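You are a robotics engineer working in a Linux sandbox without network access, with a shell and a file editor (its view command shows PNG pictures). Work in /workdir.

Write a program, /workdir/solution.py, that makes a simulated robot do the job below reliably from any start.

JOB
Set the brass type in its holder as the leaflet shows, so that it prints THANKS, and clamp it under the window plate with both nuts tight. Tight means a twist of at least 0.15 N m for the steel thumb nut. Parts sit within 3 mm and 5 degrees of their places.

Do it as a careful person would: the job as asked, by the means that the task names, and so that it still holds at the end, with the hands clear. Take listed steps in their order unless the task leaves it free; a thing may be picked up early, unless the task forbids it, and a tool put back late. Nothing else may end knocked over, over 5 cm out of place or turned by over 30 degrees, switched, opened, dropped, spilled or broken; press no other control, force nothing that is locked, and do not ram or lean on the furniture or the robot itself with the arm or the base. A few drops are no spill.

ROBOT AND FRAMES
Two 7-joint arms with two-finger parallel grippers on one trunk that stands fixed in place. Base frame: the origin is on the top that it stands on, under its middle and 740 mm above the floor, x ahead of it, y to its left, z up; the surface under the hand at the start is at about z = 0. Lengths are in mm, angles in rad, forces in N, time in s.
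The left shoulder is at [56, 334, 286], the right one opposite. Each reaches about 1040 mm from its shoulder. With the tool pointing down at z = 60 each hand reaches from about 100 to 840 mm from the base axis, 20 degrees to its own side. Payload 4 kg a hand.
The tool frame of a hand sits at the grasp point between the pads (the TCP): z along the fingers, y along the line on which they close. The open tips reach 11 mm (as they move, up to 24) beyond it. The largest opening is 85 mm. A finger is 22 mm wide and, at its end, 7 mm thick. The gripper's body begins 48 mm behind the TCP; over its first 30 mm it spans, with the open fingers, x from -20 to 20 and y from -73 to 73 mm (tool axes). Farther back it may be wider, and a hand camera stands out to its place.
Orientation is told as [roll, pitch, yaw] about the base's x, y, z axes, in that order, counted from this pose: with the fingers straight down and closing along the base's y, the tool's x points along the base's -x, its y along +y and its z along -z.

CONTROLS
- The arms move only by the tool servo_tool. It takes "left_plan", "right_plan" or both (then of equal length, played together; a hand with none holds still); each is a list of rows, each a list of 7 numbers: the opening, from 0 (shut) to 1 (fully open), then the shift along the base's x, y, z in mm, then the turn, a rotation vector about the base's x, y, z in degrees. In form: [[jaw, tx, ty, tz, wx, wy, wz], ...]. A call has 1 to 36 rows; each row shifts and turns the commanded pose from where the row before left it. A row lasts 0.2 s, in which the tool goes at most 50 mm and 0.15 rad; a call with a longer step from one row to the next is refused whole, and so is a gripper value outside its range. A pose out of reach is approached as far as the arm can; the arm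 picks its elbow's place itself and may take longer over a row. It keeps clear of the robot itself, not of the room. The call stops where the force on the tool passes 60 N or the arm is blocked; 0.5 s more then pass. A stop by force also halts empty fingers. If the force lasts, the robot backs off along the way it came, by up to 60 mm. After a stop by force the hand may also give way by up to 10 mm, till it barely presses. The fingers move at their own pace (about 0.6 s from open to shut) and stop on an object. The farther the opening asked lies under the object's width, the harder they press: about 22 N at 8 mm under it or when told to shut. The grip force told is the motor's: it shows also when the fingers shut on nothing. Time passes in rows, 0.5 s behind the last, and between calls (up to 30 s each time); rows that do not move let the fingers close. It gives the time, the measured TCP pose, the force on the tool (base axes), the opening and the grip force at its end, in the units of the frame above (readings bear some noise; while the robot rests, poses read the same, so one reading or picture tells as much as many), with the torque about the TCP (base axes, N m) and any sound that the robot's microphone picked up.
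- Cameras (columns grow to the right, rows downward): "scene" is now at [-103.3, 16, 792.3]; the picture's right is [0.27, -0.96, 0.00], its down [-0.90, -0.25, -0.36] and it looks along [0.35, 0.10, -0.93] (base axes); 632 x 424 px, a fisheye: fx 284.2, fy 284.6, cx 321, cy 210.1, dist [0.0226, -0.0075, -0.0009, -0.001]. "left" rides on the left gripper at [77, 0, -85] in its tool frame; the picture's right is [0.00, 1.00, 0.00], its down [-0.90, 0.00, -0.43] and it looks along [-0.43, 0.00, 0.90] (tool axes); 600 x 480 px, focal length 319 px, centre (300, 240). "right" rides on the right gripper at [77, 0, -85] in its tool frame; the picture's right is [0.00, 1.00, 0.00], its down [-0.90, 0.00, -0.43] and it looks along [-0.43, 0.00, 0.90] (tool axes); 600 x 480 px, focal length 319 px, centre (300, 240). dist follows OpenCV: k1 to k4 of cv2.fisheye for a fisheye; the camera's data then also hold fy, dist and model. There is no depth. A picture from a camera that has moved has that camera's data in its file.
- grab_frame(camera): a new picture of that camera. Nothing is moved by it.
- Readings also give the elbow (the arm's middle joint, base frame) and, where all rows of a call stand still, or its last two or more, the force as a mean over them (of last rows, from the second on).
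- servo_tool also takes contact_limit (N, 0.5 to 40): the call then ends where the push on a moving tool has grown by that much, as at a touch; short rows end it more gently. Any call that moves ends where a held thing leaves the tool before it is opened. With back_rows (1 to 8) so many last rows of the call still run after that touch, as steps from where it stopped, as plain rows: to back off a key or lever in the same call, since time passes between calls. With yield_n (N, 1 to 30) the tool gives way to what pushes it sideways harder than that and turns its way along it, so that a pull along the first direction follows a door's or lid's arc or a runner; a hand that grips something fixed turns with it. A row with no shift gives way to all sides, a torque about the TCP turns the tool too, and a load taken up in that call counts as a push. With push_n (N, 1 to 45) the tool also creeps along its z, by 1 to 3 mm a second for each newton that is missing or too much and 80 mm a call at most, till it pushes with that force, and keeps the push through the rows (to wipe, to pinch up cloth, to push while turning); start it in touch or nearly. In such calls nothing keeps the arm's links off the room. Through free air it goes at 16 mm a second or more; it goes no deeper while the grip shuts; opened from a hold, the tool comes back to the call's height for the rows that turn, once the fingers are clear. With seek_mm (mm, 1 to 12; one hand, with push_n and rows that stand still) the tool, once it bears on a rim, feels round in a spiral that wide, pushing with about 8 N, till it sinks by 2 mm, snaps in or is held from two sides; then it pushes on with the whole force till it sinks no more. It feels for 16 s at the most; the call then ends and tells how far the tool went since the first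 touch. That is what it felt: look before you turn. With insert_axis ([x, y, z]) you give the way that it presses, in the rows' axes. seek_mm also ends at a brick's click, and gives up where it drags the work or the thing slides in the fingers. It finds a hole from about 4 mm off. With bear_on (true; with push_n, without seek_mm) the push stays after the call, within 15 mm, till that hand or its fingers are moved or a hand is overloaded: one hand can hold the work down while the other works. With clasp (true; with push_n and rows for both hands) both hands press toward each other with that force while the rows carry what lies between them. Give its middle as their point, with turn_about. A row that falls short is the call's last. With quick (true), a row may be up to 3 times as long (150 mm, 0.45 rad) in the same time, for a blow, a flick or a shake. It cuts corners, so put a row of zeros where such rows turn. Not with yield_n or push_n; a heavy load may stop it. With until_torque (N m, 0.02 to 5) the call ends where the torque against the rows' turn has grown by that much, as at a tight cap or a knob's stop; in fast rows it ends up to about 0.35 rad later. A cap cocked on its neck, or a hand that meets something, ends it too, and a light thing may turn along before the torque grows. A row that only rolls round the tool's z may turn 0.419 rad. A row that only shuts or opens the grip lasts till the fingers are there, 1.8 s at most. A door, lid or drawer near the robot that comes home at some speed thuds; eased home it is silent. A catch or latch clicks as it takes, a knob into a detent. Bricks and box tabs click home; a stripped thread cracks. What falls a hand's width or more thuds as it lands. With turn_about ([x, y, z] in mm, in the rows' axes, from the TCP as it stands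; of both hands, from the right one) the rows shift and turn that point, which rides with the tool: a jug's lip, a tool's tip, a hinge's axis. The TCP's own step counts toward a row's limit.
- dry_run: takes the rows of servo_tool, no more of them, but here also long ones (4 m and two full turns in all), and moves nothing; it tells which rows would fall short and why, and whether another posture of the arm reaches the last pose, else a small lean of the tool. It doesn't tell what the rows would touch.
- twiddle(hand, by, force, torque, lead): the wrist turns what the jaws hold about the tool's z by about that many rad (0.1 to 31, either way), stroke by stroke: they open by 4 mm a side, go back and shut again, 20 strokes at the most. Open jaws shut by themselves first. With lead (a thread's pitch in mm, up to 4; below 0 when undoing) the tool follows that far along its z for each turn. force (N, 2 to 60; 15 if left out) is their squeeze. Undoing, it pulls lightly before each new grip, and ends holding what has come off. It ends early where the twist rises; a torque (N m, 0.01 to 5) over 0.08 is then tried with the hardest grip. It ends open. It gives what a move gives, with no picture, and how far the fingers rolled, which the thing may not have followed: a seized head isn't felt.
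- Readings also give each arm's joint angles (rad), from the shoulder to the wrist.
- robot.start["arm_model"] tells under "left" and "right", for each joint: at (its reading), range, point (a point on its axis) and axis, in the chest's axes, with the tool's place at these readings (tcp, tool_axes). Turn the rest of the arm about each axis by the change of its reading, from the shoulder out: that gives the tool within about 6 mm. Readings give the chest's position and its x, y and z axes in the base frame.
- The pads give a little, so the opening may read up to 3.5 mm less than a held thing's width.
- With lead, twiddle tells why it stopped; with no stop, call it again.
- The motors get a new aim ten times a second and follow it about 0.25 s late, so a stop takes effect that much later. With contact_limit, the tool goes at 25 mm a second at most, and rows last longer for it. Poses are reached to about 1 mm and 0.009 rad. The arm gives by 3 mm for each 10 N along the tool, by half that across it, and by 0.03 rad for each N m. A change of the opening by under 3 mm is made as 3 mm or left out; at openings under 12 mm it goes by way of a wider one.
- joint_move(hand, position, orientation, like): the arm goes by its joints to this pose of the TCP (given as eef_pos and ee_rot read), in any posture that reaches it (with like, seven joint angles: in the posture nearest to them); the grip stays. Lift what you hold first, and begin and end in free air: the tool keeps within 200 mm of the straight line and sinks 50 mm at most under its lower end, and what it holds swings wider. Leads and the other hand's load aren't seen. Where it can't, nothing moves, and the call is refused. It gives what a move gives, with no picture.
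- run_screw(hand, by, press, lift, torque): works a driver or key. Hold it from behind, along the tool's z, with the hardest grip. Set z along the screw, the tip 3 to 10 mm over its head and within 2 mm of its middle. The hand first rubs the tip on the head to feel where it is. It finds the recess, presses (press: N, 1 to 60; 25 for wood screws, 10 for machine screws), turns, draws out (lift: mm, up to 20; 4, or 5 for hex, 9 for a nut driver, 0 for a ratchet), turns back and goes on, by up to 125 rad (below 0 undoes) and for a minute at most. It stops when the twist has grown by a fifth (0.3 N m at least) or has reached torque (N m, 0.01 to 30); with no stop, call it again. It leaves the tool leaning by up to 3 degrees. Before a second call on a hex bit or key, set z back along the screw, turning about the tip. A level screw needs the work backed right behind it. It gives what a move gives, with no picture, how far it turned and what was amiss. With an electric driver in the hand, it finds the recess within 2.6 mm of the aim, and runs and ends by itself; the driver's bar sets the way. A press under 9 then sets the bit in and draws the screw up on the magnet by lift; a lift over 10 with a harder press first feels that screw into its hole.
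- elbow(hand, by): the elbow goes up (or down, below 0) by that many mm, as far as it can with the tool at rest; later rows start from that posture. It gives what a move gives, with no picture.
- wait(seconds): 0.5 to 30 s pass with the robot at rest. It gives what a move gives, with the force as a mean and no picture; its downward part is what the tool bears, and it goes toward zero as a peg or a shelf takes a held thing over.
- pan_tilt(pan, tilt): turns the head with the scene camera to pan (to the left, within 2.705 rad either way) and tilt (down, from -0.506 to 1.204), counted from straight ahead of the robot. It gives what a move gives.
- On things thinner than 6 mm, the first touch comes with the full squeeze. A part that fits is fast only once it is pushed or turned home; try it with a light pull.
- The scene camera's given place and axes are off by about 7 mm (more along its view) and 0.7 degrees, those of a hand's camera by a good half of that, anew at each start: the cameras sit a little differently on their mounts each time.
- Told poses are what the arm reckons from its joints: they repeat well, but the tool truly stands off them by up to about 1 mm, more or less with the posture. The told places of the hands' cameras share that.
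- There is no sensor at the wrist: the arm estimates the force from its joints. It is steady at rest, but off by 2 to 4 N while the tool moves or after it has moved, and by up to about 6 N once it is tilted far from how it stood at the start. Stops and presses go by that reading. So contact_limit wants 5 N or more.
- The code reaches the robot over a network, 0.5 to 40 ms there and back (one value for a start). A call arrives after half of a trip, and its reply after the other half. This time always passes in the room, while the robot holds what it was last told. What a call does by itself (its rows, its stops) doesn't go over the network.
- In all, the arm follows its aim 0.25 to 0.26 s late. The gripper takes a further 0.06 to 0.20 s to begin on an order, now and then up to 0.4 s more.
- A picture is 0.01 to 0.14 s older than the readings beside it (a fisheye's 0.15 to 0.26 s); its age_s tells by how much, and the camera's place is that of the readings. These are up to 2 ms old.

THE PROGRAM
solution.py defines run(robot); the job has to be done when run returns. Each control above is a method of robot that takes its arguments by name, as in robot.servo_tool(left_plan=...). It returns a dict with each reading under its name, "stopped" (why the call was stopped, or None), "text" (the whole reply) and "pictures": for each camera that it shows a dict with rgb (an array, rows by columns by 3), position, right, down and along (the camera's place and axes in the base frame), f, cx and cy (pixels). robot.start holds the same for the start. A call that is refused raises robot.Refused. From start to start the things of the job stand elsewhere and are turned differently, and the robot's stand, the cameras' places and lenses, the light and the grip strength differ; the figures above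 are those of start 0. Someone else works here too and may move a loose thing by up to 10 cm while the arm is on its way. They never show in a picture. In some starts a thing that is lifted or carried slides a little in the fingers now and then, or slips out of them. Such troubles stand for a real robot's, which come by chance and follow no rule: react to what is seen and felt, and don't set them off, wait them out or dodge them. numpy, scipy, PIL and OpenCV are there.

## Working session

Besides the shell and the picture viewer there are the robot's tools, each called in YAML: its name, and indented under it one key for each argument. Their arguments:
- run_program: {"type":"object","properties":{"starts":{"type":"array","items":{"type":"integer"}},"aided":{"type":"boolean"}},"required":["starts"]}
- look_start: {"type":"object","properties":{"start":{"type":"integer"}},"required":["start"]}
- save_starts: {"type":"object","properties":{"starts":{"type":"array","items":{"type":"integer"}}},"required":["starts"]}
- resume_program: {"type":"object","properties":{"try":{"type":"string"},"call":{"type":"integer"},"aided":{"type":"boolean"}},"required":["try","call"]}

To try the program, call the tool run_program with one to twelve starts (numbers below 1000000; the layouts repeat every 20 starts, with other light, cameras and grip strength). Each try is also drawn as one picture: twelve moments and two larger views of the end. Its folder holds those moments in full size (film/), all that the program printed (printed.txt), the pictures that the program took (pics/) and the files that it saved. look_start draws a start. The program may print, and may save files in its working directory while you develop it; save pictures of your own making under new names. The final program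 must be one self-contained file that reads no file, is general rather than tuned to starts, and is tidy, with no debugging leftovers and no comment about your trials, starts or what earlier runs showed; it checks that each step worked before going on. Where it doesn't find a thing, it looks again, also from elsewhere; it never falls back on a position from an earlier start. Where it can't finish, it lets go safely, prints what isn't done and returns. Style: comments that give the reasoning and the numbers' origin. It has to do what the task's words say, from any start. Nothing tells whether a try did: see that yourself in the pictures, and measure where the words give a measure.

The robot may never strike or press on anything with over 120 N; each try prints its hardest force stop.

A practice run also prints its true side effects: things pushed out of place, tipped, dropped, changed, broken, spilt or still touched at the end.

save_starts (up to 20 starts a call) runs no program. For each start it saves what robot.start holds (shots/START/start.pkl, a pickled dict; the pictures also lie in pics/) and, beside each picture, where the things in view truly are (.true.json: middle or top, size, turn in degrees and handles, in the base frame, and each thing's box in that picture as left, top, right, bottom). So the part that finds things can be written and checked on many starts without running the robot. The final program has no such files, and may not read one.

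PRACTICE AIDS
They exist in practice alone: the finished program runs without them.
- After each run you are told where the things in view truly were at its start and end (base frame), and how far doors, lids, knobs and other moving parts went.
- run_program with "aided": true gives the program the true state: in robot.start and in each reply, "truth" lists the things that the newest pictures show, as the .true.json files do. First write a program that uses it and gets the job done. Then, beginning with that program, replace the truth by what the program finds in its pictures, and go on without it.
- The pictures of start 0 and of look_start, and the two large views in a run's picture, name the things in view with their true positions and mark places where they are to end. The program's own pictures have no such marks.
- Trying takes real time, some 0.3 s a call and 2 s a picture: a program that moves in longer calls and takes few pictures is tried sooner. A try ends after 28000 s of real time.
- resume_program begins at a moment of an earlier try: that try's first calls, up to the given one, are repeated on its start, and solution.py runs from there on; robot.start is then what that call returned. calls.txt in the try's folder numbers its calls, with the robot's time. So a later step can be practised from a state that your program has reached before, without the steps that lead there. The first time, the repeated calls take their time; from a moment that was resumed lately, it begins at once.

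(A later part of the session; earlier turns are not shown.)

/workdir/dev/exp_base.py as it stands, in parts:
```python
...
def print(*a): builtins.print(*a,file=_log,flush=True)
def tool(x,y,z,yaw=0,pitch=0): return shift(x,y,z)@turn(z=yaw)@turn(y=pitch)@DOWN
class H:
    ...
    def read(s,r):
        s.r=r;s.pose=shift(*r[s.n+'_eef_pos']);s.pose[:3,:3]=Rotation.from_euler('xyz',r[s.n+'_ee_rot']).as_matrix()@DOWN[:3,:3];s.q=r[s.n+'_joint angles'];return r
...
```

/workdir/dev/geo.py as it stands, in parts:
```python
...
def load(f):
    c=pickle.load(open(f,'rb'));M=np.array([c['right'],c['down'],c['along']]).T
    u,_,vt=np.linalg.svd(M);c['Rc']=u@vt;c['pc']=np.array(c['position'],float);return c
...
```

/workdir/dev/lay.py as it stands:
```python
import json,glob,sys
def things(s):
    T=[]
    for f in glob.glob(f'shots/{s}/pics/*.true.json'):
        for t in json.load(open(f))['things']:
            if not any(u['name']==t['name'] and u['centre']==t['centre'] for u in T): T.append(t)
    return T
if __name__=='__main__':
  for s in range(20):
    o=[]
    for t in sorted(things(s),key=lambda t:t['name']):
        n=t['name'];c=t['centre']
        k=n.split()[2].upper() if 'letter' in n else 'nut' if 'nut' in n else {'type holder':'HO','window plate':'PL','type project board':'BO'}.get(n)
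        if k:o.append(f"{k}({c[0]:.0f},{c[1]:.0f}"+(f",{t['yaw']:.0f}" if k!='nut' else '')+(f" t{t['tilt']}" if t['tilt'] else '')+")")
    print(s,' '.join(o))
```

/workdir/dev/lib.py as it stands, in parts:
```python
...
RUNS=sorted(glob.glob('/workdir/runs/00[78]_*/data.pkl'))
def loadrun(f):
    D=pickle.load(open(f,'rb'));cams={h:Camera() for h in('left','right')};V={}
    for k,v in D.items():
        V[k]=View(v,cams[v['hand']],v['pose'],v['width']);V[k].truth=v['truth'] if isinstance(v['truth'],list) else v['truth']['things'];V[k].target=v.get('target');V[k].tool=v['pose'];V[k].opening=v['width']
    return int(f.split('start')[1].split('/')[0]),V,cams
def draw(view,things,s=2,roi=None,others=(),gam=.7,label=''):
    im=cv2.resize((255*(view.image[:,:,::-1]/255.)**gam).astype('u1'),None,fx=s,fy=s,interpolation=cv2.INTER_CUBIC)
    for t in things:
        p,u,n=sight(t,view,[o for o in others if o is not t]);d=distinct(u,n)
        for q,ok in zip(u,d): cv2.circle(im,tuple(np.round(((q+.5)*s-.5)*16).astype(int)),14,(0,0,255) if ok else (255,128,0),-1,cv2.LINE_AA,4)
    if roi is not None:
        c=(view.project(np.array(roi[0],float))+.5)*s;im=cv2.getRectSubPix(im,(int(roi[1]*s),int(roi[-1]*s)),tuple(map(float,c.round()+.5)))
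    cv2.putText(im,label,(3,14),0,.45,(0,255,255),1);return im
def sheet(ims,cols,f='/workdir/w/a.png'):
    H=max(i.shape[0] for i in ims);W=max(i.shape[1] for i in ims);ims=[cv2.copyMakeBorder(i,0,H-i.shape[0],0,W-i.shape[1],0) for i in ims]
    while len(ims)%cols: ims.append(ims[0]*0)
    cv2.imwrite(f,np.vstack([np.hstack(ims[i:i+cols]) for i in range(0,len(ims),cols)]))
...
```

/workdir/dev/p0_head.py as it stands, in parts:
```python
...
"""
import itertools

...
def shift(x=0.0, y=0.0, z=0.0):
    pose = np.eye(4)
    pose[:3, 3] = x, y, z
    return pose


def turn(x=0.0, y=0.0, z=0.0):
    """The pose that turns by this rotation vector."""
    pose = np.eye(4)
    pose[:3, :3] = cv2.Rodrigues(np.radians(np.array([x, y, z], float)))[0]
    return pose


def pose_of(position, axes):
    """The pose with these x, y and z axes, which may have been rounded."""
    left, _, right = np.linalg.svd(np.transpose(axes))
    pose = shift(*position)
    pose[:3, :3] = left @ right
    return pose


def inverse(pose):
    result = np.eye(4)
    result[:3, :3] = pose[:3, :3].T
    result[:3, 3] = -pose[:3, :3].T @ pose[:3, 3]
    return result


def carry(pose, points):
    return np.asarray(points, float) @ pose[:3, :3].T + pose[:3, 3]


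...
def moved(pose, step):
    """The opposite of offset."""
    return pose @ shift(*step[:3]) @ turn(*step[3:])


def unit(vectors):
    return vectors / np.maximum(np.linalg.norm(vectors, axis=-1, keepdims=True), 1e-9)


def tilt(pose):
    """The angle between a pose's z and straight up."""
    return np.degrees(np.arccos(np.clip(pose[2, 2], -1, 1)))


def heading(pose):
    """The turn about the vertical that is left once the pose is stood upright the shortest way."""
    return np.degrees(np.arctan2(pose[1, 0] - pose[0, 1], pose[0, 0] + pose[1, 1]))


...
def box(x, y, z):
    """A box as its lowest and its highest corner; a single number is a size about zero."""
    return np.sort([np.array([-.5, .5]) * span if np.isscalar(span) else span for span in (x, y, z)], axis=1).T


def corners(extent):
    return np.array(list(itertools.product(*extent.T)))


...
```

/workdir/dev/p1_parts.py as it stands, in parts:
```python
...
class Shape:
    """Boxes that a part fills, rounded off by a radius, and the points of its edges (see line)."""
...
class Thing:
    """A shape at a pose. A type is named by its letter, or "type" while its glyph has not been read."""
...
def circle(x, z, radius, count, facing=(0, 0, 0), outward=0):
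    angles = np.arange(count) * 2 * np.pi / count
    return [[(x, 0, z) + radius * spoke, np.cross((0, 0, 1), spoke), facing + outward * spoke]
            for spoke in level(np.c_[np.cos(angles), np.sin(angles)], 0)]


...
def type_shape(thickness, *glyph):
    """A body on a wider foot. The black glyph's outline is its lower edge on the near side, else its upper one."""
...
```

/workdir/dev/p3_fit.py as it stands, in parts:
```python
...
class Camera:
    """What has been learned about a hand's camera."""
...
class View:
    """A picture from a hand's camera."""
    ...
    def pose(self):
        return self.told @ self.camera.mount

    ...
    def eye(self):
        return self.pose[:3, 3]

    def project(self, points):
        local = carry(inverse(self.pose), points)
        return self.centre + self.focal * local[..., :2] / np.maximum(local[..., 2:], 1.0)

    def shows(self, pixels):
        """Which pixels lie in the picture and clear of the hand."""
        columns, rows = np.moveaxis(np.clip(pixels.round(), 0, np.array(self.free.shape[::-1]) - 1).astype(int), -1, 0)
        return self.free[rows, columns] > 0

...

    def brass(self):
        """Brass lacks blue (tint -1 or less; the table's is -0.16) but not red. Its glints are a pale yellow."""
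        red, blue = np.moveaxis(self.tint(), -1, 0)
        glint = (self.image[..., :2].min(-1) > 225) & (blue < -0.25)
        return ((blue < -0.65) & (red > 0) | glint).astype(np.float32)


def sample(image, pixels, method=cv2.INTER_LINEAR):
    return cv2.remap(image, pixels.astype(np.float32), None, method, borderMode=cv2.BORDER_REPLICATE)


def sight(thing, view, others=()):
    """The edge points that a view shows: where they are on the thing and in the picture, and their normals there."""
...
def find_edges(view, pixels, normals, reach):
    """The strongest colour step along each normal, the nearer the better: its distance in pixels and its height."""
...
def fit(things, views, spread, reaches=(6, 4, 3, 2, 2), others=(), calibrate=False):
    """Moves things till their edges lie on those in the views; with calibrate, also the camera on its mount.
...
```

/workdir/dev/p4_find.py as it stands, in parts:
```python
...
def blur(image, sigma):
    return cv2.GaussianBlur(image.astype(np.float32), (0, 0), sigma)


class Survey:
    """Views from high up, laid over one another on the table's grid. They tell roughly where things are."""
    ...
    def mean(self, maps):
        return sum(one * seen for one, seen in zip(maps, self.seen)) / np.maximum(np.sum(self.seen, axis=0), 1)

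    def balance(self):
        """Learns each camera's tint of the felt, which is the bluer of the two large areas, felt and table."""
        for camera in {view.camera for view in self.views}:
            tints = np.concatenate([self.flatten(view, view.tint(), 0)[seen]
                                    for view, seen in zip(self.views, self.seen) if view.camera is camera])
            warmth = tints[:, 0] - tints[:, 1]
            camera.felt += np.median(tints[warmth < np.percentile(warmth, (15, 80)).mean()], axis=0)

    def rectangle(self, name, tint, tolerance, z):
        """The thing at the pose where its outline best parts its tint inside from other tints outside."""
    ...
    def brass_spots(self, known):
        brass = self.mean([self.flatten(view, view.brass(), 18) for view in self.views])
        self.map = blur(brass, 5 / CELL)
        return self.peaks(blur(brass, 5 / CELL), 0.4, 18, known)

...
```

```bash
cd /workdir; cat > dev/p5_recognise.py <<'E'


def attitudes(tilts, spins):
    """Turns that tip a part by each of these angles, to all sides in steps of about 20 degrees."""
    return [turn(z=side) @ turn(y=angle) @ turn(z=spin) for angle in tilts for spin in spins
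            for side in np.linspace(0, 360, int(1 + 18 * np.sin(np.radians(angle))), endpoint=False)]


def grain(view):
    """The direction of the edges in a picture, as a doubled angle so that the sign of the contrast drops out."""
    right, down = (cv2.Sobel(blur(view.image, 0.8), -1, *order, scale=1 / 8) for order in ((1, 0), (0, 1)))
    field = np.dstack([np.sum(right ** 2 - down ** 2, -1), np.sum(2 * right * down, -1)])
    return blur(field / (np.sum(right ** 2 + down ** 2, -1)[..., None] + 6.0 ** 2), 1.0)


def suggest(name, spot, turns, views, count):
    """The things near a spot whose edges best match the views, when each view may shift them by up to 26 pixels."""
    windows = [np.lib.stride_tricks.sliding_window_view(np.pad(grain(view), ((26, 26), (26, 26), (0, 0))), (53, 53),
                                                        (0, 1))[..., ::2, ::2] for view in views]
    shifts = np.mgrid[-26:27:2, -26:27:2][::-1].reshape(2, -1).T
    nearness = np.exp(-np.sum(shifts ** 2, axis=1) / 60 ** 2)
    ranked = []
    for attitude in turns:
        thing, score, planes, levels = Thing(name, shift(*spot) @ attitude), 0, [0.3 * np.eye(3)], [0.3 * spot]
        for view, window in zip(views, windows):
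            _, pixels, normals = sight(thing, view)
            columns, rows = pixels.round().astype(int).T
            doubled = np.c_[normals[:, 0] ** 2 - normals[:, 1] ** 2, 2 * normals.prod(1)].astype(np.float32)
            match = np.tensordot(doubled, window[rows, columns]).ravel() * nearness / (len(pixels) + 10)
            ray = view.pose[:3, :3] @ unit(np.r_[view.project(spot) + shifts[match.argmax()] - view.centre, view.focal])
            planes.append(4 * (np.eye(3) - np.outer(ray, ray)))
            levels.append(planes[-1] @ view.eye)
            score += match.max()
        thing.pose[:3, 3] = np.linalg.lstsq(np.concatenate(planes), np.concatenate(levels), rcond=None)[0]
        ranked.append((score, thing))
    return [thing for _, thing in sorted(ranked, key=lambda entry: -entry[0])[:count]]


def stencil(letter):
    """A type's top face in cells of 0.5 mm, rows along y: 0 on the glyph and 1 round it."""
    thickness, *glyph = TYPES[letter]
    size = np.array([round(thickness) - 2, BODY_WIDTH - 2])
    fine = np.ones((10 * size[::-1]).astype(int), np.float32)
    cv2.fillPoly(fine, [(10 * (outline + size / 2) - 0.5).round().astype(np.int32) for outline in glyph], 0)
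    return blur(cv2.resize(fine, None, fx=0.2, fy=0.2, interpolation=cv2.INTER_AREA), 1)


STENCILS = {letter: stencil(letter) for letter in TYPES}


def read_glyph(thing, views):
    """The letter on a type, turned and shifted to suit its glyph, and how well that correlates (0 if out of sight)."""
    face = np.dstack([*np.mgrid[-13.25:13.5:0.5, -13.25:13.5:0.5][::-1], np.full((54, 54), TYPE_HEIGHT / 2 + 0.5)])
    patch = np.zeros((54, 54), np.float32)
    for view in views:
        pixels = view.project(carry(thing.pose, face))
        facing = unit(view.eye - thing.position) @ thing.pose[:3, 2]
        if facing > 0.35 and view.shows(pixels[9:-9, 9:-9]).mean() > 0.9:
            red = sample(view.image[..., 0], pixels)
            patch += facing ** 2 * np.minimum(red / (np.percentile(red[9:-9, 9:-9], 75) + 1), 1.1)
    best = thing, 0.0
    for letter, quarter in itertools.product(TYPES, range(4)):
        match = cv2.matchTemplate(np.rot90(patch, quarter).copy(), STENCILS[letter], cv2.TM_CCOEFF_NORMED)
        if match.max() > best[1]:
            y, x = (np.unravel_index(match.argmax(), match.shape) - (np.array(match.shape) - 1) / 2) / 2
            best = Thing(letter, thing.pose @ turn(z=90 * quarter) @ shift(x, y)), match.max()
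    return best


def cover(thing, views):
    """How well a type's outline, less its top face, and the brass near it cover each other in the views."""
    both = either = 0
    for view in views:
        def drawn(*solids):
            mask = np.zeros_like(view.free)
            for solid in solids:
                pixels = view.project(carry(thing.pose, corners(solid)))
                cv2.fillConvexPoly(mask, cv2.convexHull((16 * pixels).astype(np.int32)), 1, shift=4)
            return mask * view.free > 0

        outline = drawn(*thing.shape.solids)
        counted = drawn(box(34, 40, 34)) & ~(drawn(box(19, 19, (11, 12))) & ~view.brass)
        both += np.sum(outline & view.brass & counted)
        either += np.sum((outline | view.brass) & counted)
    return both / max(either, 1)


LOOSE = (3, 3, 3, 12, 12, 12)  # how far a suggestion may be off


def recognise_type(spot, views, others):
    """The type at a spot, or None. Most stand upright, so that is tried before all the other attitudes."""
    best = None, 1.2
    for tilts, count in (((0,), 3), (range(15, 181, 15), 24)):
        for thing in suggest("type", spot, attitudes(tilts, range(0, 180, 15)), views, count):
            fit([thing], views, LOOSE, (8, 6, 4, 3), others)
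            letter, match = read_glyph(thing, views)
            thing = letter if match > 0.75 else thing
            score = fit([thing], views, LOOSE, (4, 3, 2, 2), others)[0] + cover(thing, views) + 0.1 * (match > 0.75)
            DBG.append((score, match, thing))
            if score > best[1]:
                best = thing, score
        if best[1] > 1.75:
            break
    return best[0]


def recognise_nut(spot, views, others):
    """The nut at a spot, with its z upward, or None."""
    things = suggest("nut", spot, attitudes(range(0, 91, 15), (0,)), views, 8)
    scores = [fit([thing], views, LOOSE, (8, 6, 4, 3, 2, 2), others)[0] for thing in things]
    nut = things[np.argmax(scores)]
    nut.pose = nut.pose @ turn(x=180 * (tilt(nut.pose) > 90))
    DBG.append((max(scores), 0, nut))
    return nut if max(scores) > 0.6 else None
DBG=[]
E
python3 - <<'E'
s=open('/workdir/dev/p3_fit.py').read()
s=s.replace("    def brass(self):","    @functools.cached_property\n    def brass(self):").replace("return ((blue < -0.65) & (red > 0) | glint).astype(np.float32)","return (blue < -0.65) & (red > 0) | glint")
open('/workdir/dev/p3_fit.py','w').write(s)
s=open('/workdir/dev/p4_find.py').read()
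s=s.replace("view.brass(), 18","view.brass.astype(np.float32), 18")
open('/workdir/dev/p4_find.py','w').write(s)
s=open('/workdir/dev/p0_head.py').read()
s=s.replace("import itertools","import functools\nimport itertools")
open('/workdir/dev/p0_head.py','w').write(s)
E
cat > dev/t3.py <<'E'
exec(open('/workdir/dev/lib.py').read())
M=pickle.load(open('w/mounts.pkl','rb'));ims=[];rng=np.random.default_rng(0);FITS=[]
for f in RUNS:
    s,V,cams=loadrun(f)
    S=Survey([v for k,v in V.items() if '_S' in k],[]);S.balance()
    for h in cams: cams[h].mount=M[s,h]
    for k in [k for k in V if '_O' in k and k.endswith('_0')]:
        vs=[V[k],V[k[:-1]+'1']];ts=[t for t in vs[1].truth if t['name']==vs[1].target]
        if not ts: continue
        t=min(ts,key=lambda t:np.linalg.norm(np.array(t['centre'])-vs[1].tool[:3,3]));c=np.array(t['centre'],float);nut='nut' in t['name']
        spot=np.r_[c[:2]+rng.normal(0,4,2),13 if nut else 18];DBG.clear();t0=time.time()
        th=(recognise_nut if nut else recognise_type)(spot,vs,[]);DBG.sort(key=lambda e:-e[0]);sc,m,b=DBG[0]
        dy=(heading(b.pose)-t['yaw']+180)%360-180
        bad=th is None or np.linalg.norm(b.position-c)>3 or abs(tilt(b.pose)-t['tilt'])>3 or not nut and (b.name.lower()!=t['name'].split()[2] or min(abs(dy),180-abs(dy) if b.name in 'HNS' else 999)>2)
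        if bad or t['tilt'] or sc<(.8 if nut else 1.8): print('BAD' if bad else '   ',s,k,t['name'][6:],t['tilt'],'->',b.name,f'{sc:.2f} m{m:.2f}',b.position-c,f'tilt {tilt(b.pose):.1f} dyaw {dy:.1f}',f'{time.time()-t0:.1f}s')
        if bad or t['tilt']: ims+=[draw(v,[b],1.9,(c,100),label=f'{s} {b.name} {sc:.2f}') for v in vs]
        if not bad: FITS.append((f,k,b.name,b.pose,t,sc,m))
sheet(ims,8);pickle.dump(FITS,open('w/fits.pkl','wb'));print(len(FITS),np.sort([x[-1] for x in FITS if x[2]!='nut'])[:8])
E
python3 dev/t3.py
```

```text
BAD 18 left_O0_0 letter a type 0 -> A 1.78 m0.95 [ 2.49  0.31 -1.79] tilt 1.1 dyaw 0.1 0.2s
BAD 18 left_O4_0 thumb nut 0 -> nut 0.80 m0.00 [1.49 0.15 0.35] tilt 7.0 dyaw 156.7 0.2s
    8 left_O3_0 thumb nut 47 -> nut 0.94 m0.00 [ 0.02 -0.76 -1.49] tilt 46.2 dyaw -163.9 0.2s
BAD 8 left_O4_0 thumb nut 0 -> nut 0.99 m0.00 [ 0.25 -0.34 -0.06] tilt 6.5 dyaw -179.9 0.2s
BAD 8 right_O0_0 letter t type 90 -> type 1.67 m0.00 [ 0.02 -0.62 -1.2 ] tilt 87.7 dyaw -5.5 3.6s
    8 right_O1_0 letter h type 0 -> H 1.77 m0.91 [ 1.25 -0.07 -0.13] tilt 2.8 dyaw 179.0 0.2s
    0 left_O0_0 letter t type 0 -> T 1.72 m0.91 [-1.21  0.29 -1.13] tilt 1.9 dyaw 0.6 3.5s
BAD 0 left_O1_0 letter h type 24 -> H 1.69 m0.84 [-0.84  0.08 -0.07] tilt 22.8 dyaw 2.8 3.6s
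    0 left_O2_0 letter a type 0 -> A 1.69 m0.88 [-0.95  0.62 -1.26] tilt 1.0 dyaw -0.2 3.7s
    0 left_O4_0 letter k type 0 -> K 1.78 m0.98 [-0.62  0.55 -1.1 ] tilt 0.2 dyaw 0.2 0.2s
BAD 0 left_O5_0 thumb nut 0 -> nut 0.80 m0.00 [-1.41  0.18  0.63] tilt 5.0 dyaw 1.7 0.2s
BAD 0 right_O1_0 thumb nut 0 -> nut 0.82 m0.00 [-0.48 -1.63 -0.7 ] tilt 8.5 dyaw 19.1 0.2s
BAD 0 right_O2_0 letter l type 0 -> L 1.65 m0.93 [ 0.01 -1.19 -1.71] tilt 3.5 dyaw -0.1 3.6s
BAD 11 left_O3_0 thumb nut 0 -> nut 0.82 m0.00 [-0.93 -1.44  0.85] tilt 8.7 dyaw 171.9 0.2s
    11 right_O0_0 letter h type 0 -> H 1.77 m0.94 [ 0.33  0.34 -1.44] tilt 0.3 dyaw 0.3 0.2s
BAD 11 right_O2_0 letter k type 90 -> type 1.72 m0.00 [ 0.69  0.1  -0.99] tilt 88.0 dyaw -179.6 3.5s
BAD 13 left_O4_0 thumb nut 31 -> nut 0.93 m0.00 [ 0.01 -0.05 -0.52] tilt 25.6 dyaw 122.8 0.2s
BAD 13 right_O2_0 thumb nut 0 -> nut 0.93 m0.00 [0.93 0.21 1.01] tilt 4.8 dyaw 13.2 0.2s
BAD 14 left_O4_0 thumb nut 0 -> nut 0.88 m0.00 [-0.26  0.69 -0.55] tilt 10.3 dyaw 61.0 0.2s
    14 left_O6_0 letter y type 0 -> Y 1.77 m0.95 [ 0.38  0.1  -1.83] tilt 0.4 dyaw -0.1 0.2s
BAD 14 right_O0_0 letter h type 90 -> type 1.79 m0.00 [ 1.47  0.23 -0.03] tilt 91.8 dyaw -0.5 3.4s
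BAD 14 right_O2_0 thumb nut 0 -> nut 1.00 m0.00 [22.36 -5.73 -3.26] tilt 61.3 dyaw -99.1 0.2s
    16 left_O1_0 letter a type 0 -> A 1.77 m0.86 [ 1.04 -0.45 -0.62] tilt 1.2 dyaw 0.6 0.2s
BAD 16 left_O4_0 thumb nut 40 -> nut 0.84 m0.00 [-6.78  0.1   5.99] tilt 73.0 dyaw 82.2 0.2s
BAD 16 left_O5_0 thumb nut 0 -> nut 0.90 m0.00 [ 1.45 -0.24  1.34] tilt 7.8 dyaw -53.6 0.2s
    16 right_O0_0 letter h type 0 -> H 1.77 m0.91 [-0.63  0.16 -1.92] tilt 1.0 dyaw 0.4 0.2s
    19 left_O1_0 letter n type 0 -> N 1.72 m0.94 [ 0.73  0.14 -1.12] tilt 0.7 dyaw -0.1 3.5s
BAD 19 left_O3_0 thumb nut 0 -> nut 0.93 m0.00 [1.47 0.23 0.3 ] tilt 6.7 dyaw -143.5 0.2s
    19 left_O4_0 letter l type 0 -> L 1.79 m0.80 [ 0.72  0.19 -0.79] tilt 0.4 dyaw 0.5 0.2s
    19 right_O1_0 letter h type 0 -> H 1.68 m0.85 [-0.24  0.71 -1.46] tilt 1.3 dyaw 0.0 3.7s
BAD 19 right_O3_0 thumb nut 0 -> nut 0.86 m0.00 [-0.37  0.7   0.96] tilt 9.7 dyaw -91.7 0.2s
    3 left_O1_0 letter h type 0 -> H 1.77 m0.93 [ 0.65  0.8  -1.67] tilt 1.4 dyaw 0.1 0.2s
    3 left_O3_0 letter n type 0 -> N 1.76 m0.93 [ 0.99  1.55 -0.94] tilt 0.9 dyaw -0.3 0.2s
    3 left_O5_0 letter y type 0 -> Y 1.77 m0.97 [ 0.43  1.17 -1.58] tilt 0.4 dyaw 0.3 0.2s
BAD 3 right_O2_0 thumb nut 0 -> nut 0.85 m0.00 [ 0.33  0.24 -0.35] tilt 9.8 dyaw 111.8 0.2s
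    3 right_O3_0 letter l type 0 -> L 1.77 m0.88 [-0.63  0.73 -2.2 ] tilt 1.3 dyaw 0.4 0.2s
    6 left_O1_0 letter h type 26 -> H 1.74 m0.93 [ 0.16  0.44 -1.4 ] tilt 28.7 dyaw 179.7 3.5s
    6 left_O4_0 letter k type 0 -> K 1.75 m0.98 [-0.76  0.78 -0.91] tilt 1.2 dyaw 0.5 3.5s
BAD 6 left_O6_0 thumb nut 0 -> nut 0.88 m0.00 [-0.44  1.82 -0.66] tilt 12.8 dyaw 166.2 0.2s
    6 left_O7_0 letter l type 0 -> L 1.73 m0.89 [-0.64  0.89 -1.74] tilt 0.4 dyaw 0.4 3.5s
43 [0.8  0.85 0.86 0.88 0.88 0.89 0.9  0.91]
```

View /workdir/w/a.png

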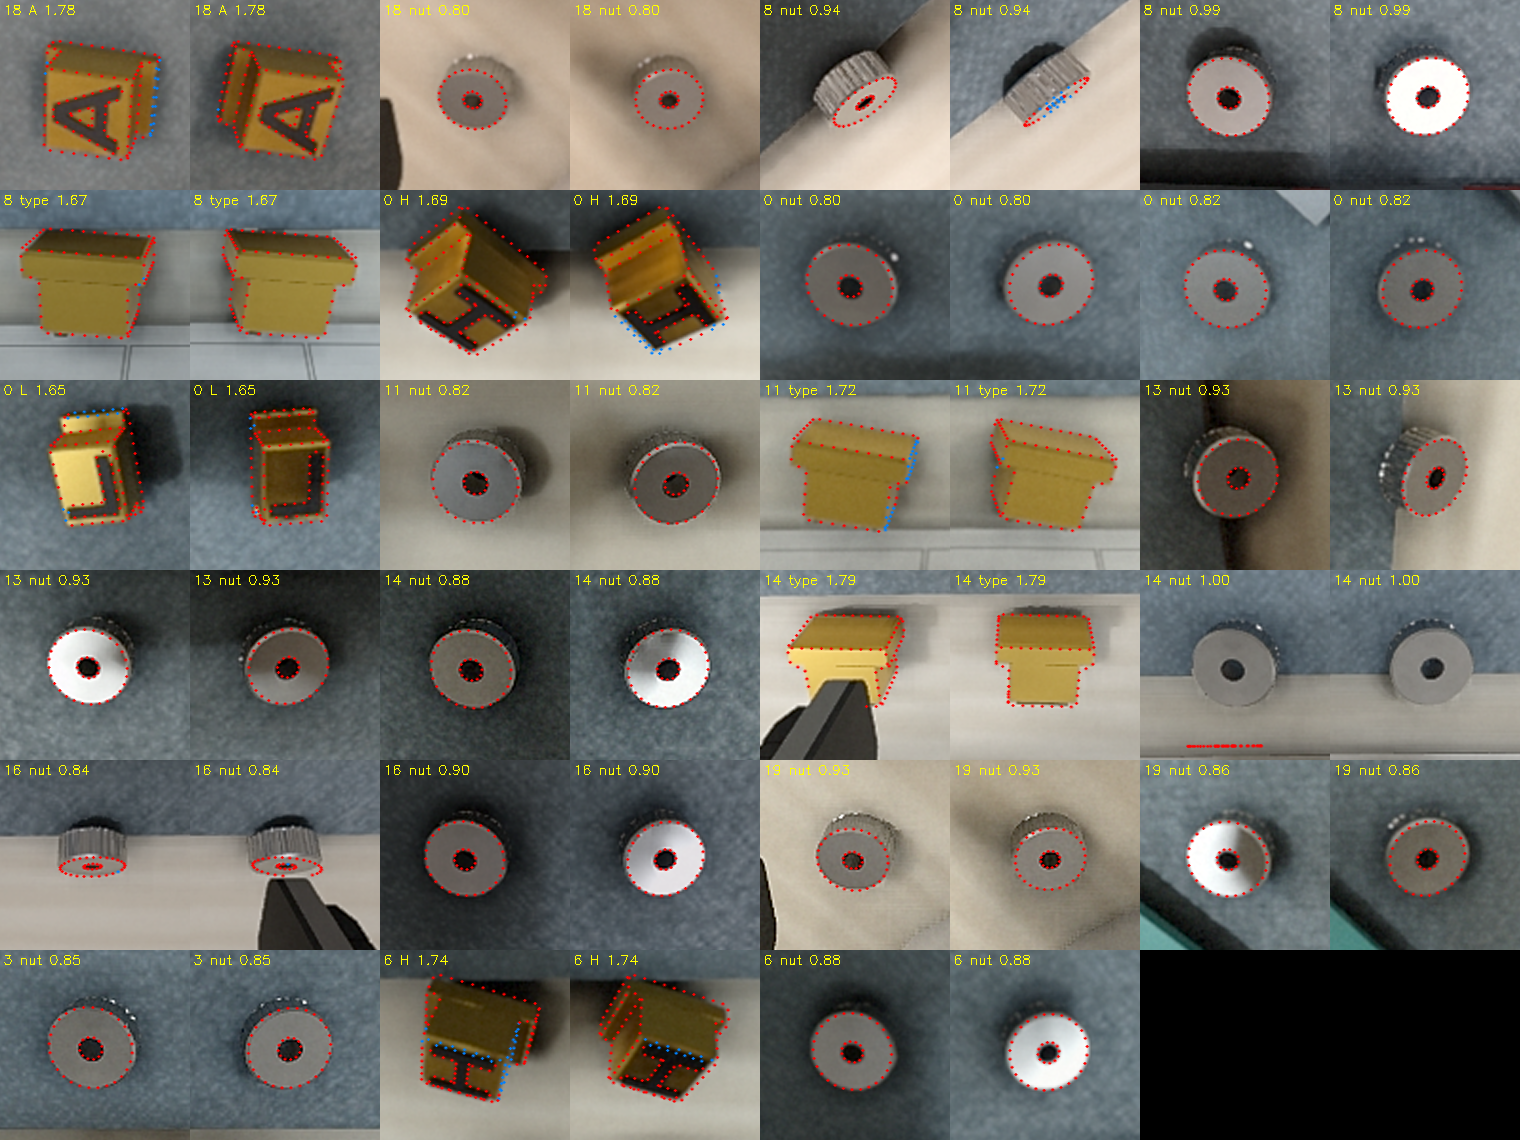

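```bash
cd /workdir; cat > dev/t4.py <<'E'
exec(open('/workdir/dev/lib.py').read())
M=pickle.load(open('w/mounts.pkl','rb'));F=pickle.load(open('w/fits.pkl','rb'));acc={};last=None
items=[]
for f,k,n,P,t,sc,m in F:
    if n in('nut','type') or t['tilt']: continue
    if f!=last:
        s,V,cams=loadrun(f);last=f
        for h in cams: cams[h].mount=M[s,h]
    yaw=heading(P);yaw+=180*(abs((yaw-t['yaw']+180)%360-180)>90)
    items.append((n,shift(*P[:2,3],19 if t['centre'][2]>16 else 11)@turn(z=yaw),[V[k],V[k[:-1]+'1']]))
cam=Camera();cam.mount=moved(np.eye(4),[0.2,0.9,6.0,-.34,.02,.18])
for n,x in pickle.load(open('w/types3.pkl','rb')).items():
    vs=[]
    for i in range(3):
        c=pickle.load(open(f'runs/003_start0/{n}{i}.pkl','rb'));vs.append(View(c,cam,pose_of(c['p'],c['R'].T),85))
    items.append((n.upper(),shift(x[0],x[1],19)@turn(z=x[3]),vs))
pickle.dump([(n,P) for n,P,_ in items],open('w/x.pkl','wb'))
g=np.arange(-13,13,1/14)+1/28;face=np.dstack([*np.meshgrid(g,-g),np.full((len(g),len(g)),11.5)]);tab={}
for n,P,vs in items:
    for v in vs:
        th=Thing(n,P)
        if not v.shows(v.project(th.corners())).all(): continue
        sup=fit([th],[v],(2,2,.3,.2,.2,2),(4,3,2,2))[0]
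        im=sample(v.image[...,0],v.project(carry(th.pose,face)),cv2.INTER_CUBIC);c=im[70:-70,90:-90]
        im=(im-np.percentile(c,5))/(np.percentile(c,90)-np.percentile(c,5));acc.setdefault(n,[]).append(np.clip(im,0,1.2));tab.setdefault(n,[]).append(sup)
ims=[]
for n in TYPES:
    a=np.mean(acc[n],0);print(n,len(acc[n]),np.mean(tab[n]).round(2));im=cv2.cvtColor((a*210).astype('u1'),cv2.COLOR_GRAY2BGR)
    for o in list(TYPES[n][1:])+[rectangle(TYPES[n][0],22)[:,:2]]: cv2.polylines(im,[(((np.array(o)*[1,-1]+13)*14-.5)*16).astype('i4')],True,(0,0,255),1,cv2.LINE_AA,4)
    ims.append(im)
sheet(ims,4)
S=[a for a in acc['S']];d=[np.clip((a-a[::-1,::-1])*250+128,0,255).astype('u1') for a in S]
sheet([cv2.resize(cv2.cvtColor(x,cv2.COLOR_GRAY2BGR),None,fx=.45,fy=.45) for x in d],8,'w/b.png')
E
python3 dev/t4.py
```

```text
T 17 0.86
H 10 0.8
A 5 0.78
N 15 0.87
K 11 0.86
S 13 0.87
Y 15 0.84
L 9 0.81
```

View /workdir/w/a.png

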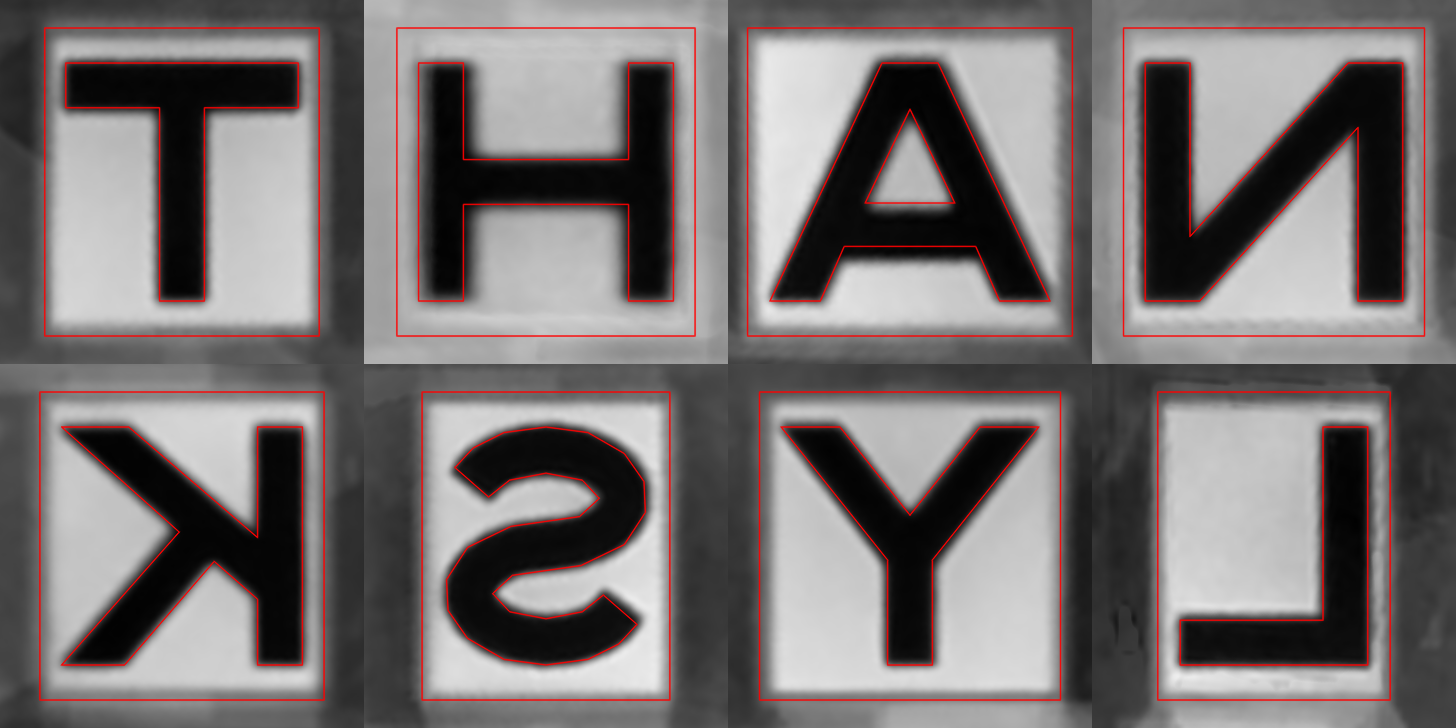

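View /workdir/w/b.png

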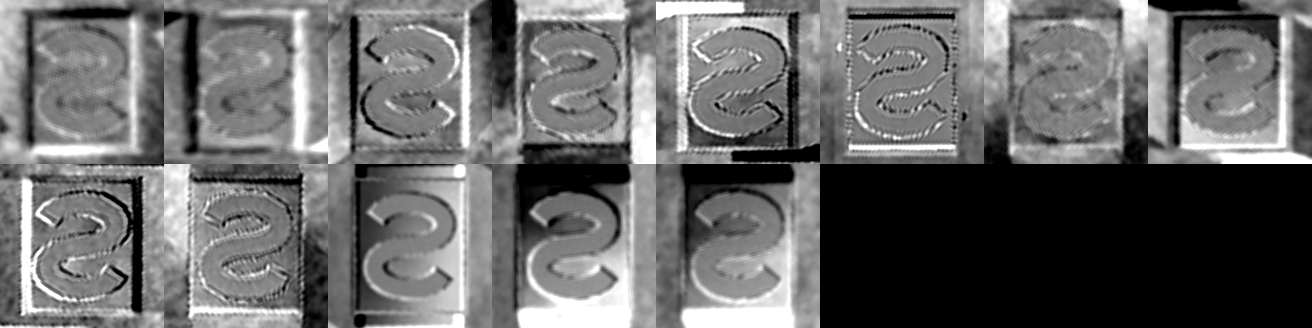

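```bash
cd /workdir; cat > dev/t5.py <<'E'
src=open('/workdir/dev/t4.py').read();exec(src[:src.index("pickle.dump([(n,P)")])
TY=dict(TYPES)
for rnd in range(3):
  for n in TYPES:
    w,*gl=TY[n];gl=[np.array(o,float) for o in gl];SHAPES[n]=type_shape(w,*gl);E=[[[] for _ in o] for o in gl];body={}
    for m,P,vs in items:
        if m!=n: continue
        for v in vs:
            th=Thing(n,P)
            if not v.shows(v.project(th.corners())).all(): continue
            fit([th],[v],(2,2,.3,.2,.2,2),(4,3,2,2));p,u,nr=sight(th,v);ms,h=find_edges(v,u,nr,2)
            for j,o in enumerate(gl):
                for i,(a,b) in enumerate(zip(o,np.roll(o,-1,0))):
                    t=unit(b-a);N=np.array([t[1],-t[0],0]);s=(p[:,:2]-a)@t/np.linalg.norm(b-a);on=(abs((p[:,:2]-a)@N[:2])<1e-6)&(s>0)&(s<1)&(p[:,2]>10.9)&(h>10)
                    k=((v.project(carry(th.pose,p[on]+.1*N))-u[on])*nr[on]).sum(1)*10;E[j][i]+=list(zip(s[on],ms[on]/k))
    new=[]
    for o,e in zip(gl,E):
        A=[];B=[]
        for i,(a,b) in enumerate(zip(o,np.roll(o,-1,0))):
            t=unit(b-a);N=np.array([t[1],-t[0]])
            for s,d in e[i]:
                r=np.zeros((len(o),2));r[i]=N*(1-s);r[(i+1)%len(o)]=N*s;A.append(r.ravel());B.append(np.clip(d,-.8,.8))
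        A=np.array(A);d=np.linalg.solve(A.T@A+1.5*np.eye(A.shape[1]),A.T@B).reshape(-1,2);new.append(o+d)
    TY[n]=(w,*new)
    if rnd==2:
        print(n,[[tuple(map(float,q.round(1))) for q in o] for o in new])
        if n=='S': o=new[0];print(' asym',(o[:16]+o[16:]).round(2).T)
E
python3 dev/t5.py
cat > dev/t6.py <<'E'
exec(open('/workdir/dev/lib.py').read())
M=pickle.load(open('w/mounts.pkl','rb'));R={}
for f in RUNS:
    s,V,cams=loadrun(f)
    for h in cams: cams[h].mount=M[s,h]
    for k,v in V.items():
        if v.target!='steel thumb nut': continue
        t=min([t for t in v.truth if 'nut' in t['name']],key=lambda t:np.linalg.norm(np.array(t['centre'])-v.tool[:3,3]))
        if t['tilt']: continue
        th=Thing('nut',shift(*t['centre']));fit([th],[v],(2,2,.2,.1,.1,1),(4,3,2,2))
        th.shape=Shape([box(0,0,0)],[circle(0,5,10.75,28),circle(0,5,2.95,12),circle(0,-5,10.9,28,outward=1)])
        p,u,nr=sight(th,v);ms,h=find_edges(v,u,nr,2);N=unit(p*[1,1,0]);kk=((v.project(carry(th.pose,p+.1*N))-u)*nr).sum(1)*10
        e=carry(inverse(th.pose),v.eye);c=N[:,:2]@unit(e[:2])
        for pp,cc,d,hh in zip(p,c,ms/kk,h): R.setdefault((pp[2],round(np.hypot(*pp[:2]),2),int(np.clip(cc*2+2,0,3))),[]).append((d,hh))
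for k in sorted(R): a=np.array(R[k]);print(k,np.percentile(a[:,0],[25,50,75]),np.median(a[:,1]).round())
E
python3 dev/t6.py
```

```text
T [[(-8.4, 8.5), (-8.4, 5.1), (-1.7, 5.1), (-1.6, -8.5), (1.6, -8.5), (1.6, 5.1), (8.3, 5.2), (8.3, 8.5)]]
H [[(-8.8, 8.5), (-8.7, -8.6), (-5.3, -8.6), (-5.3, -1.7), (5.6, -1.7), (5.6, -8.5), (9.2, -8.5), (9.1, 8.4), (5.6, 8.4), (5.6, 1.6), (-5.2, 1.6), (-5.3, 8.5)]]
A [[(-9.9, -8.4), (-6.4, -8.4), (-4.7, -5.5), (4.8, -5.4), (6.5, -8.4), (10.1, -8.4), (2.3, 8.6), (-2.3, 8.6)], [(-3.5, -2.1), (0.0, 5.5), (3.4, -2.0)]]
N [[(-9.4, -8.6), (-5.4, -8.5), (5.8, 4.1), (5.9, -8.5), (9.3, -8.5), (9.2, 8.6), (5.3, 8.5), (-6.0, -4.2), (-6.0, 8.5), (-9.5, 8.5)]]
K [[(8.5, -8.4), (8.5, 8.5), (5.2, 8.5), (5.2, 0.6), (-3.9, 8.5), (-8.9, 8.5), (-0.5, 1.2), (-8.7, -8.5), (-4.3, -8.4), (2.0, -0.9), (5.2, -3.7), (5.3, -8.4)]]
S [[(-6.6, 5.5), (-4.1, 3.3), (-2.5, 4.7), (-0.0, 5.2), (2.7, 4.8), (4.1, 3.4), (2.5, 2.0), (-2.6, 1.5), (-5.7, 0.1), (-7.1, -2.4), (-7.0, -4.6), (-5.7, -6.7), (-3.0, -8.1), (0.0, -8.5), (3.0, -8.1), (5.3, -7.1), (6.9, -5.4), (4.4, -3.2), (2.6, -4.7), (0.0, -5.1), (-2.6, -4.6), (-3.8, -3.4), (-2.4, -2.0), (2.5, -1.4), (5.8, -0.1), (7.3, 2.3), (7.3, 4.8), (5.9, 6.8), (3.0, 8.3), (0.0, 8.6), (-3.0, 8.1), (-5.2, 7.0)]]
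 asym [[ 0.27  0.25  0.08 -0.01  0.14  0.27  0.11 -0.01  0.11  0.23  0.29  0.19  0.03  0.03 -0.02  0.08]
 [ 0.09  0.08 -0.06  0.06  0.14 -0.02  0.07  0.05 -0.07 -0.07  0.13  0.14  0.19  0.1  -0.02 -0.04]]
Y [[(-9.3, 8.6), (-1.6, -1.4), (-1.7, -8.4), (1.7, -8.4), (1.7, -1.4), (9.3, 8.6), (5.0, 8.5), (0.0, 1.9), (-5.0, 8.5)]]
L [[(6.9, 8.5), (3.5, 8.5), (3.4, -5.2), (-6.7, -5.1), (-6.7, -8.5), (6.7, -8.5)]]
(np.float64(-5.0), np.float64(10.9), 2) [-0.8  -0.26  0.26] 43.0
(np.float64(-5.0), np.float64(10.9), 3) [-0.19  0.06  0.42] 24.0
(np.float64(5.0), np.float64(2.95), 0) [0.02 0.14 0.26] 109.0
(np.float64(5.0), np.float64(2.95), 1) [0.07 0.15 0.25] 112.0
(np.float64(5.0), np.float64(2.95), 2) [0.09 0.19 0.26] 105.0
(np.float64(5.0), np.float64(2.95), 3) [0.08 0.19 0.28] 98.0
(np.float64(5.0), np.float64(10.75), 0) [0.06 0.15 0.25] 69.0
(np.float64(5.0), np.float64(10.75), 1) [0.07 0.18 0.29] 58.0
(np.float64(5.0), np.float64(10.75), 2) [0.08 0.2  0.76] 50.0
(np.float64(5.0), np.float64(10.75), 3) [0.05 0.14 0.81] 54.0
```

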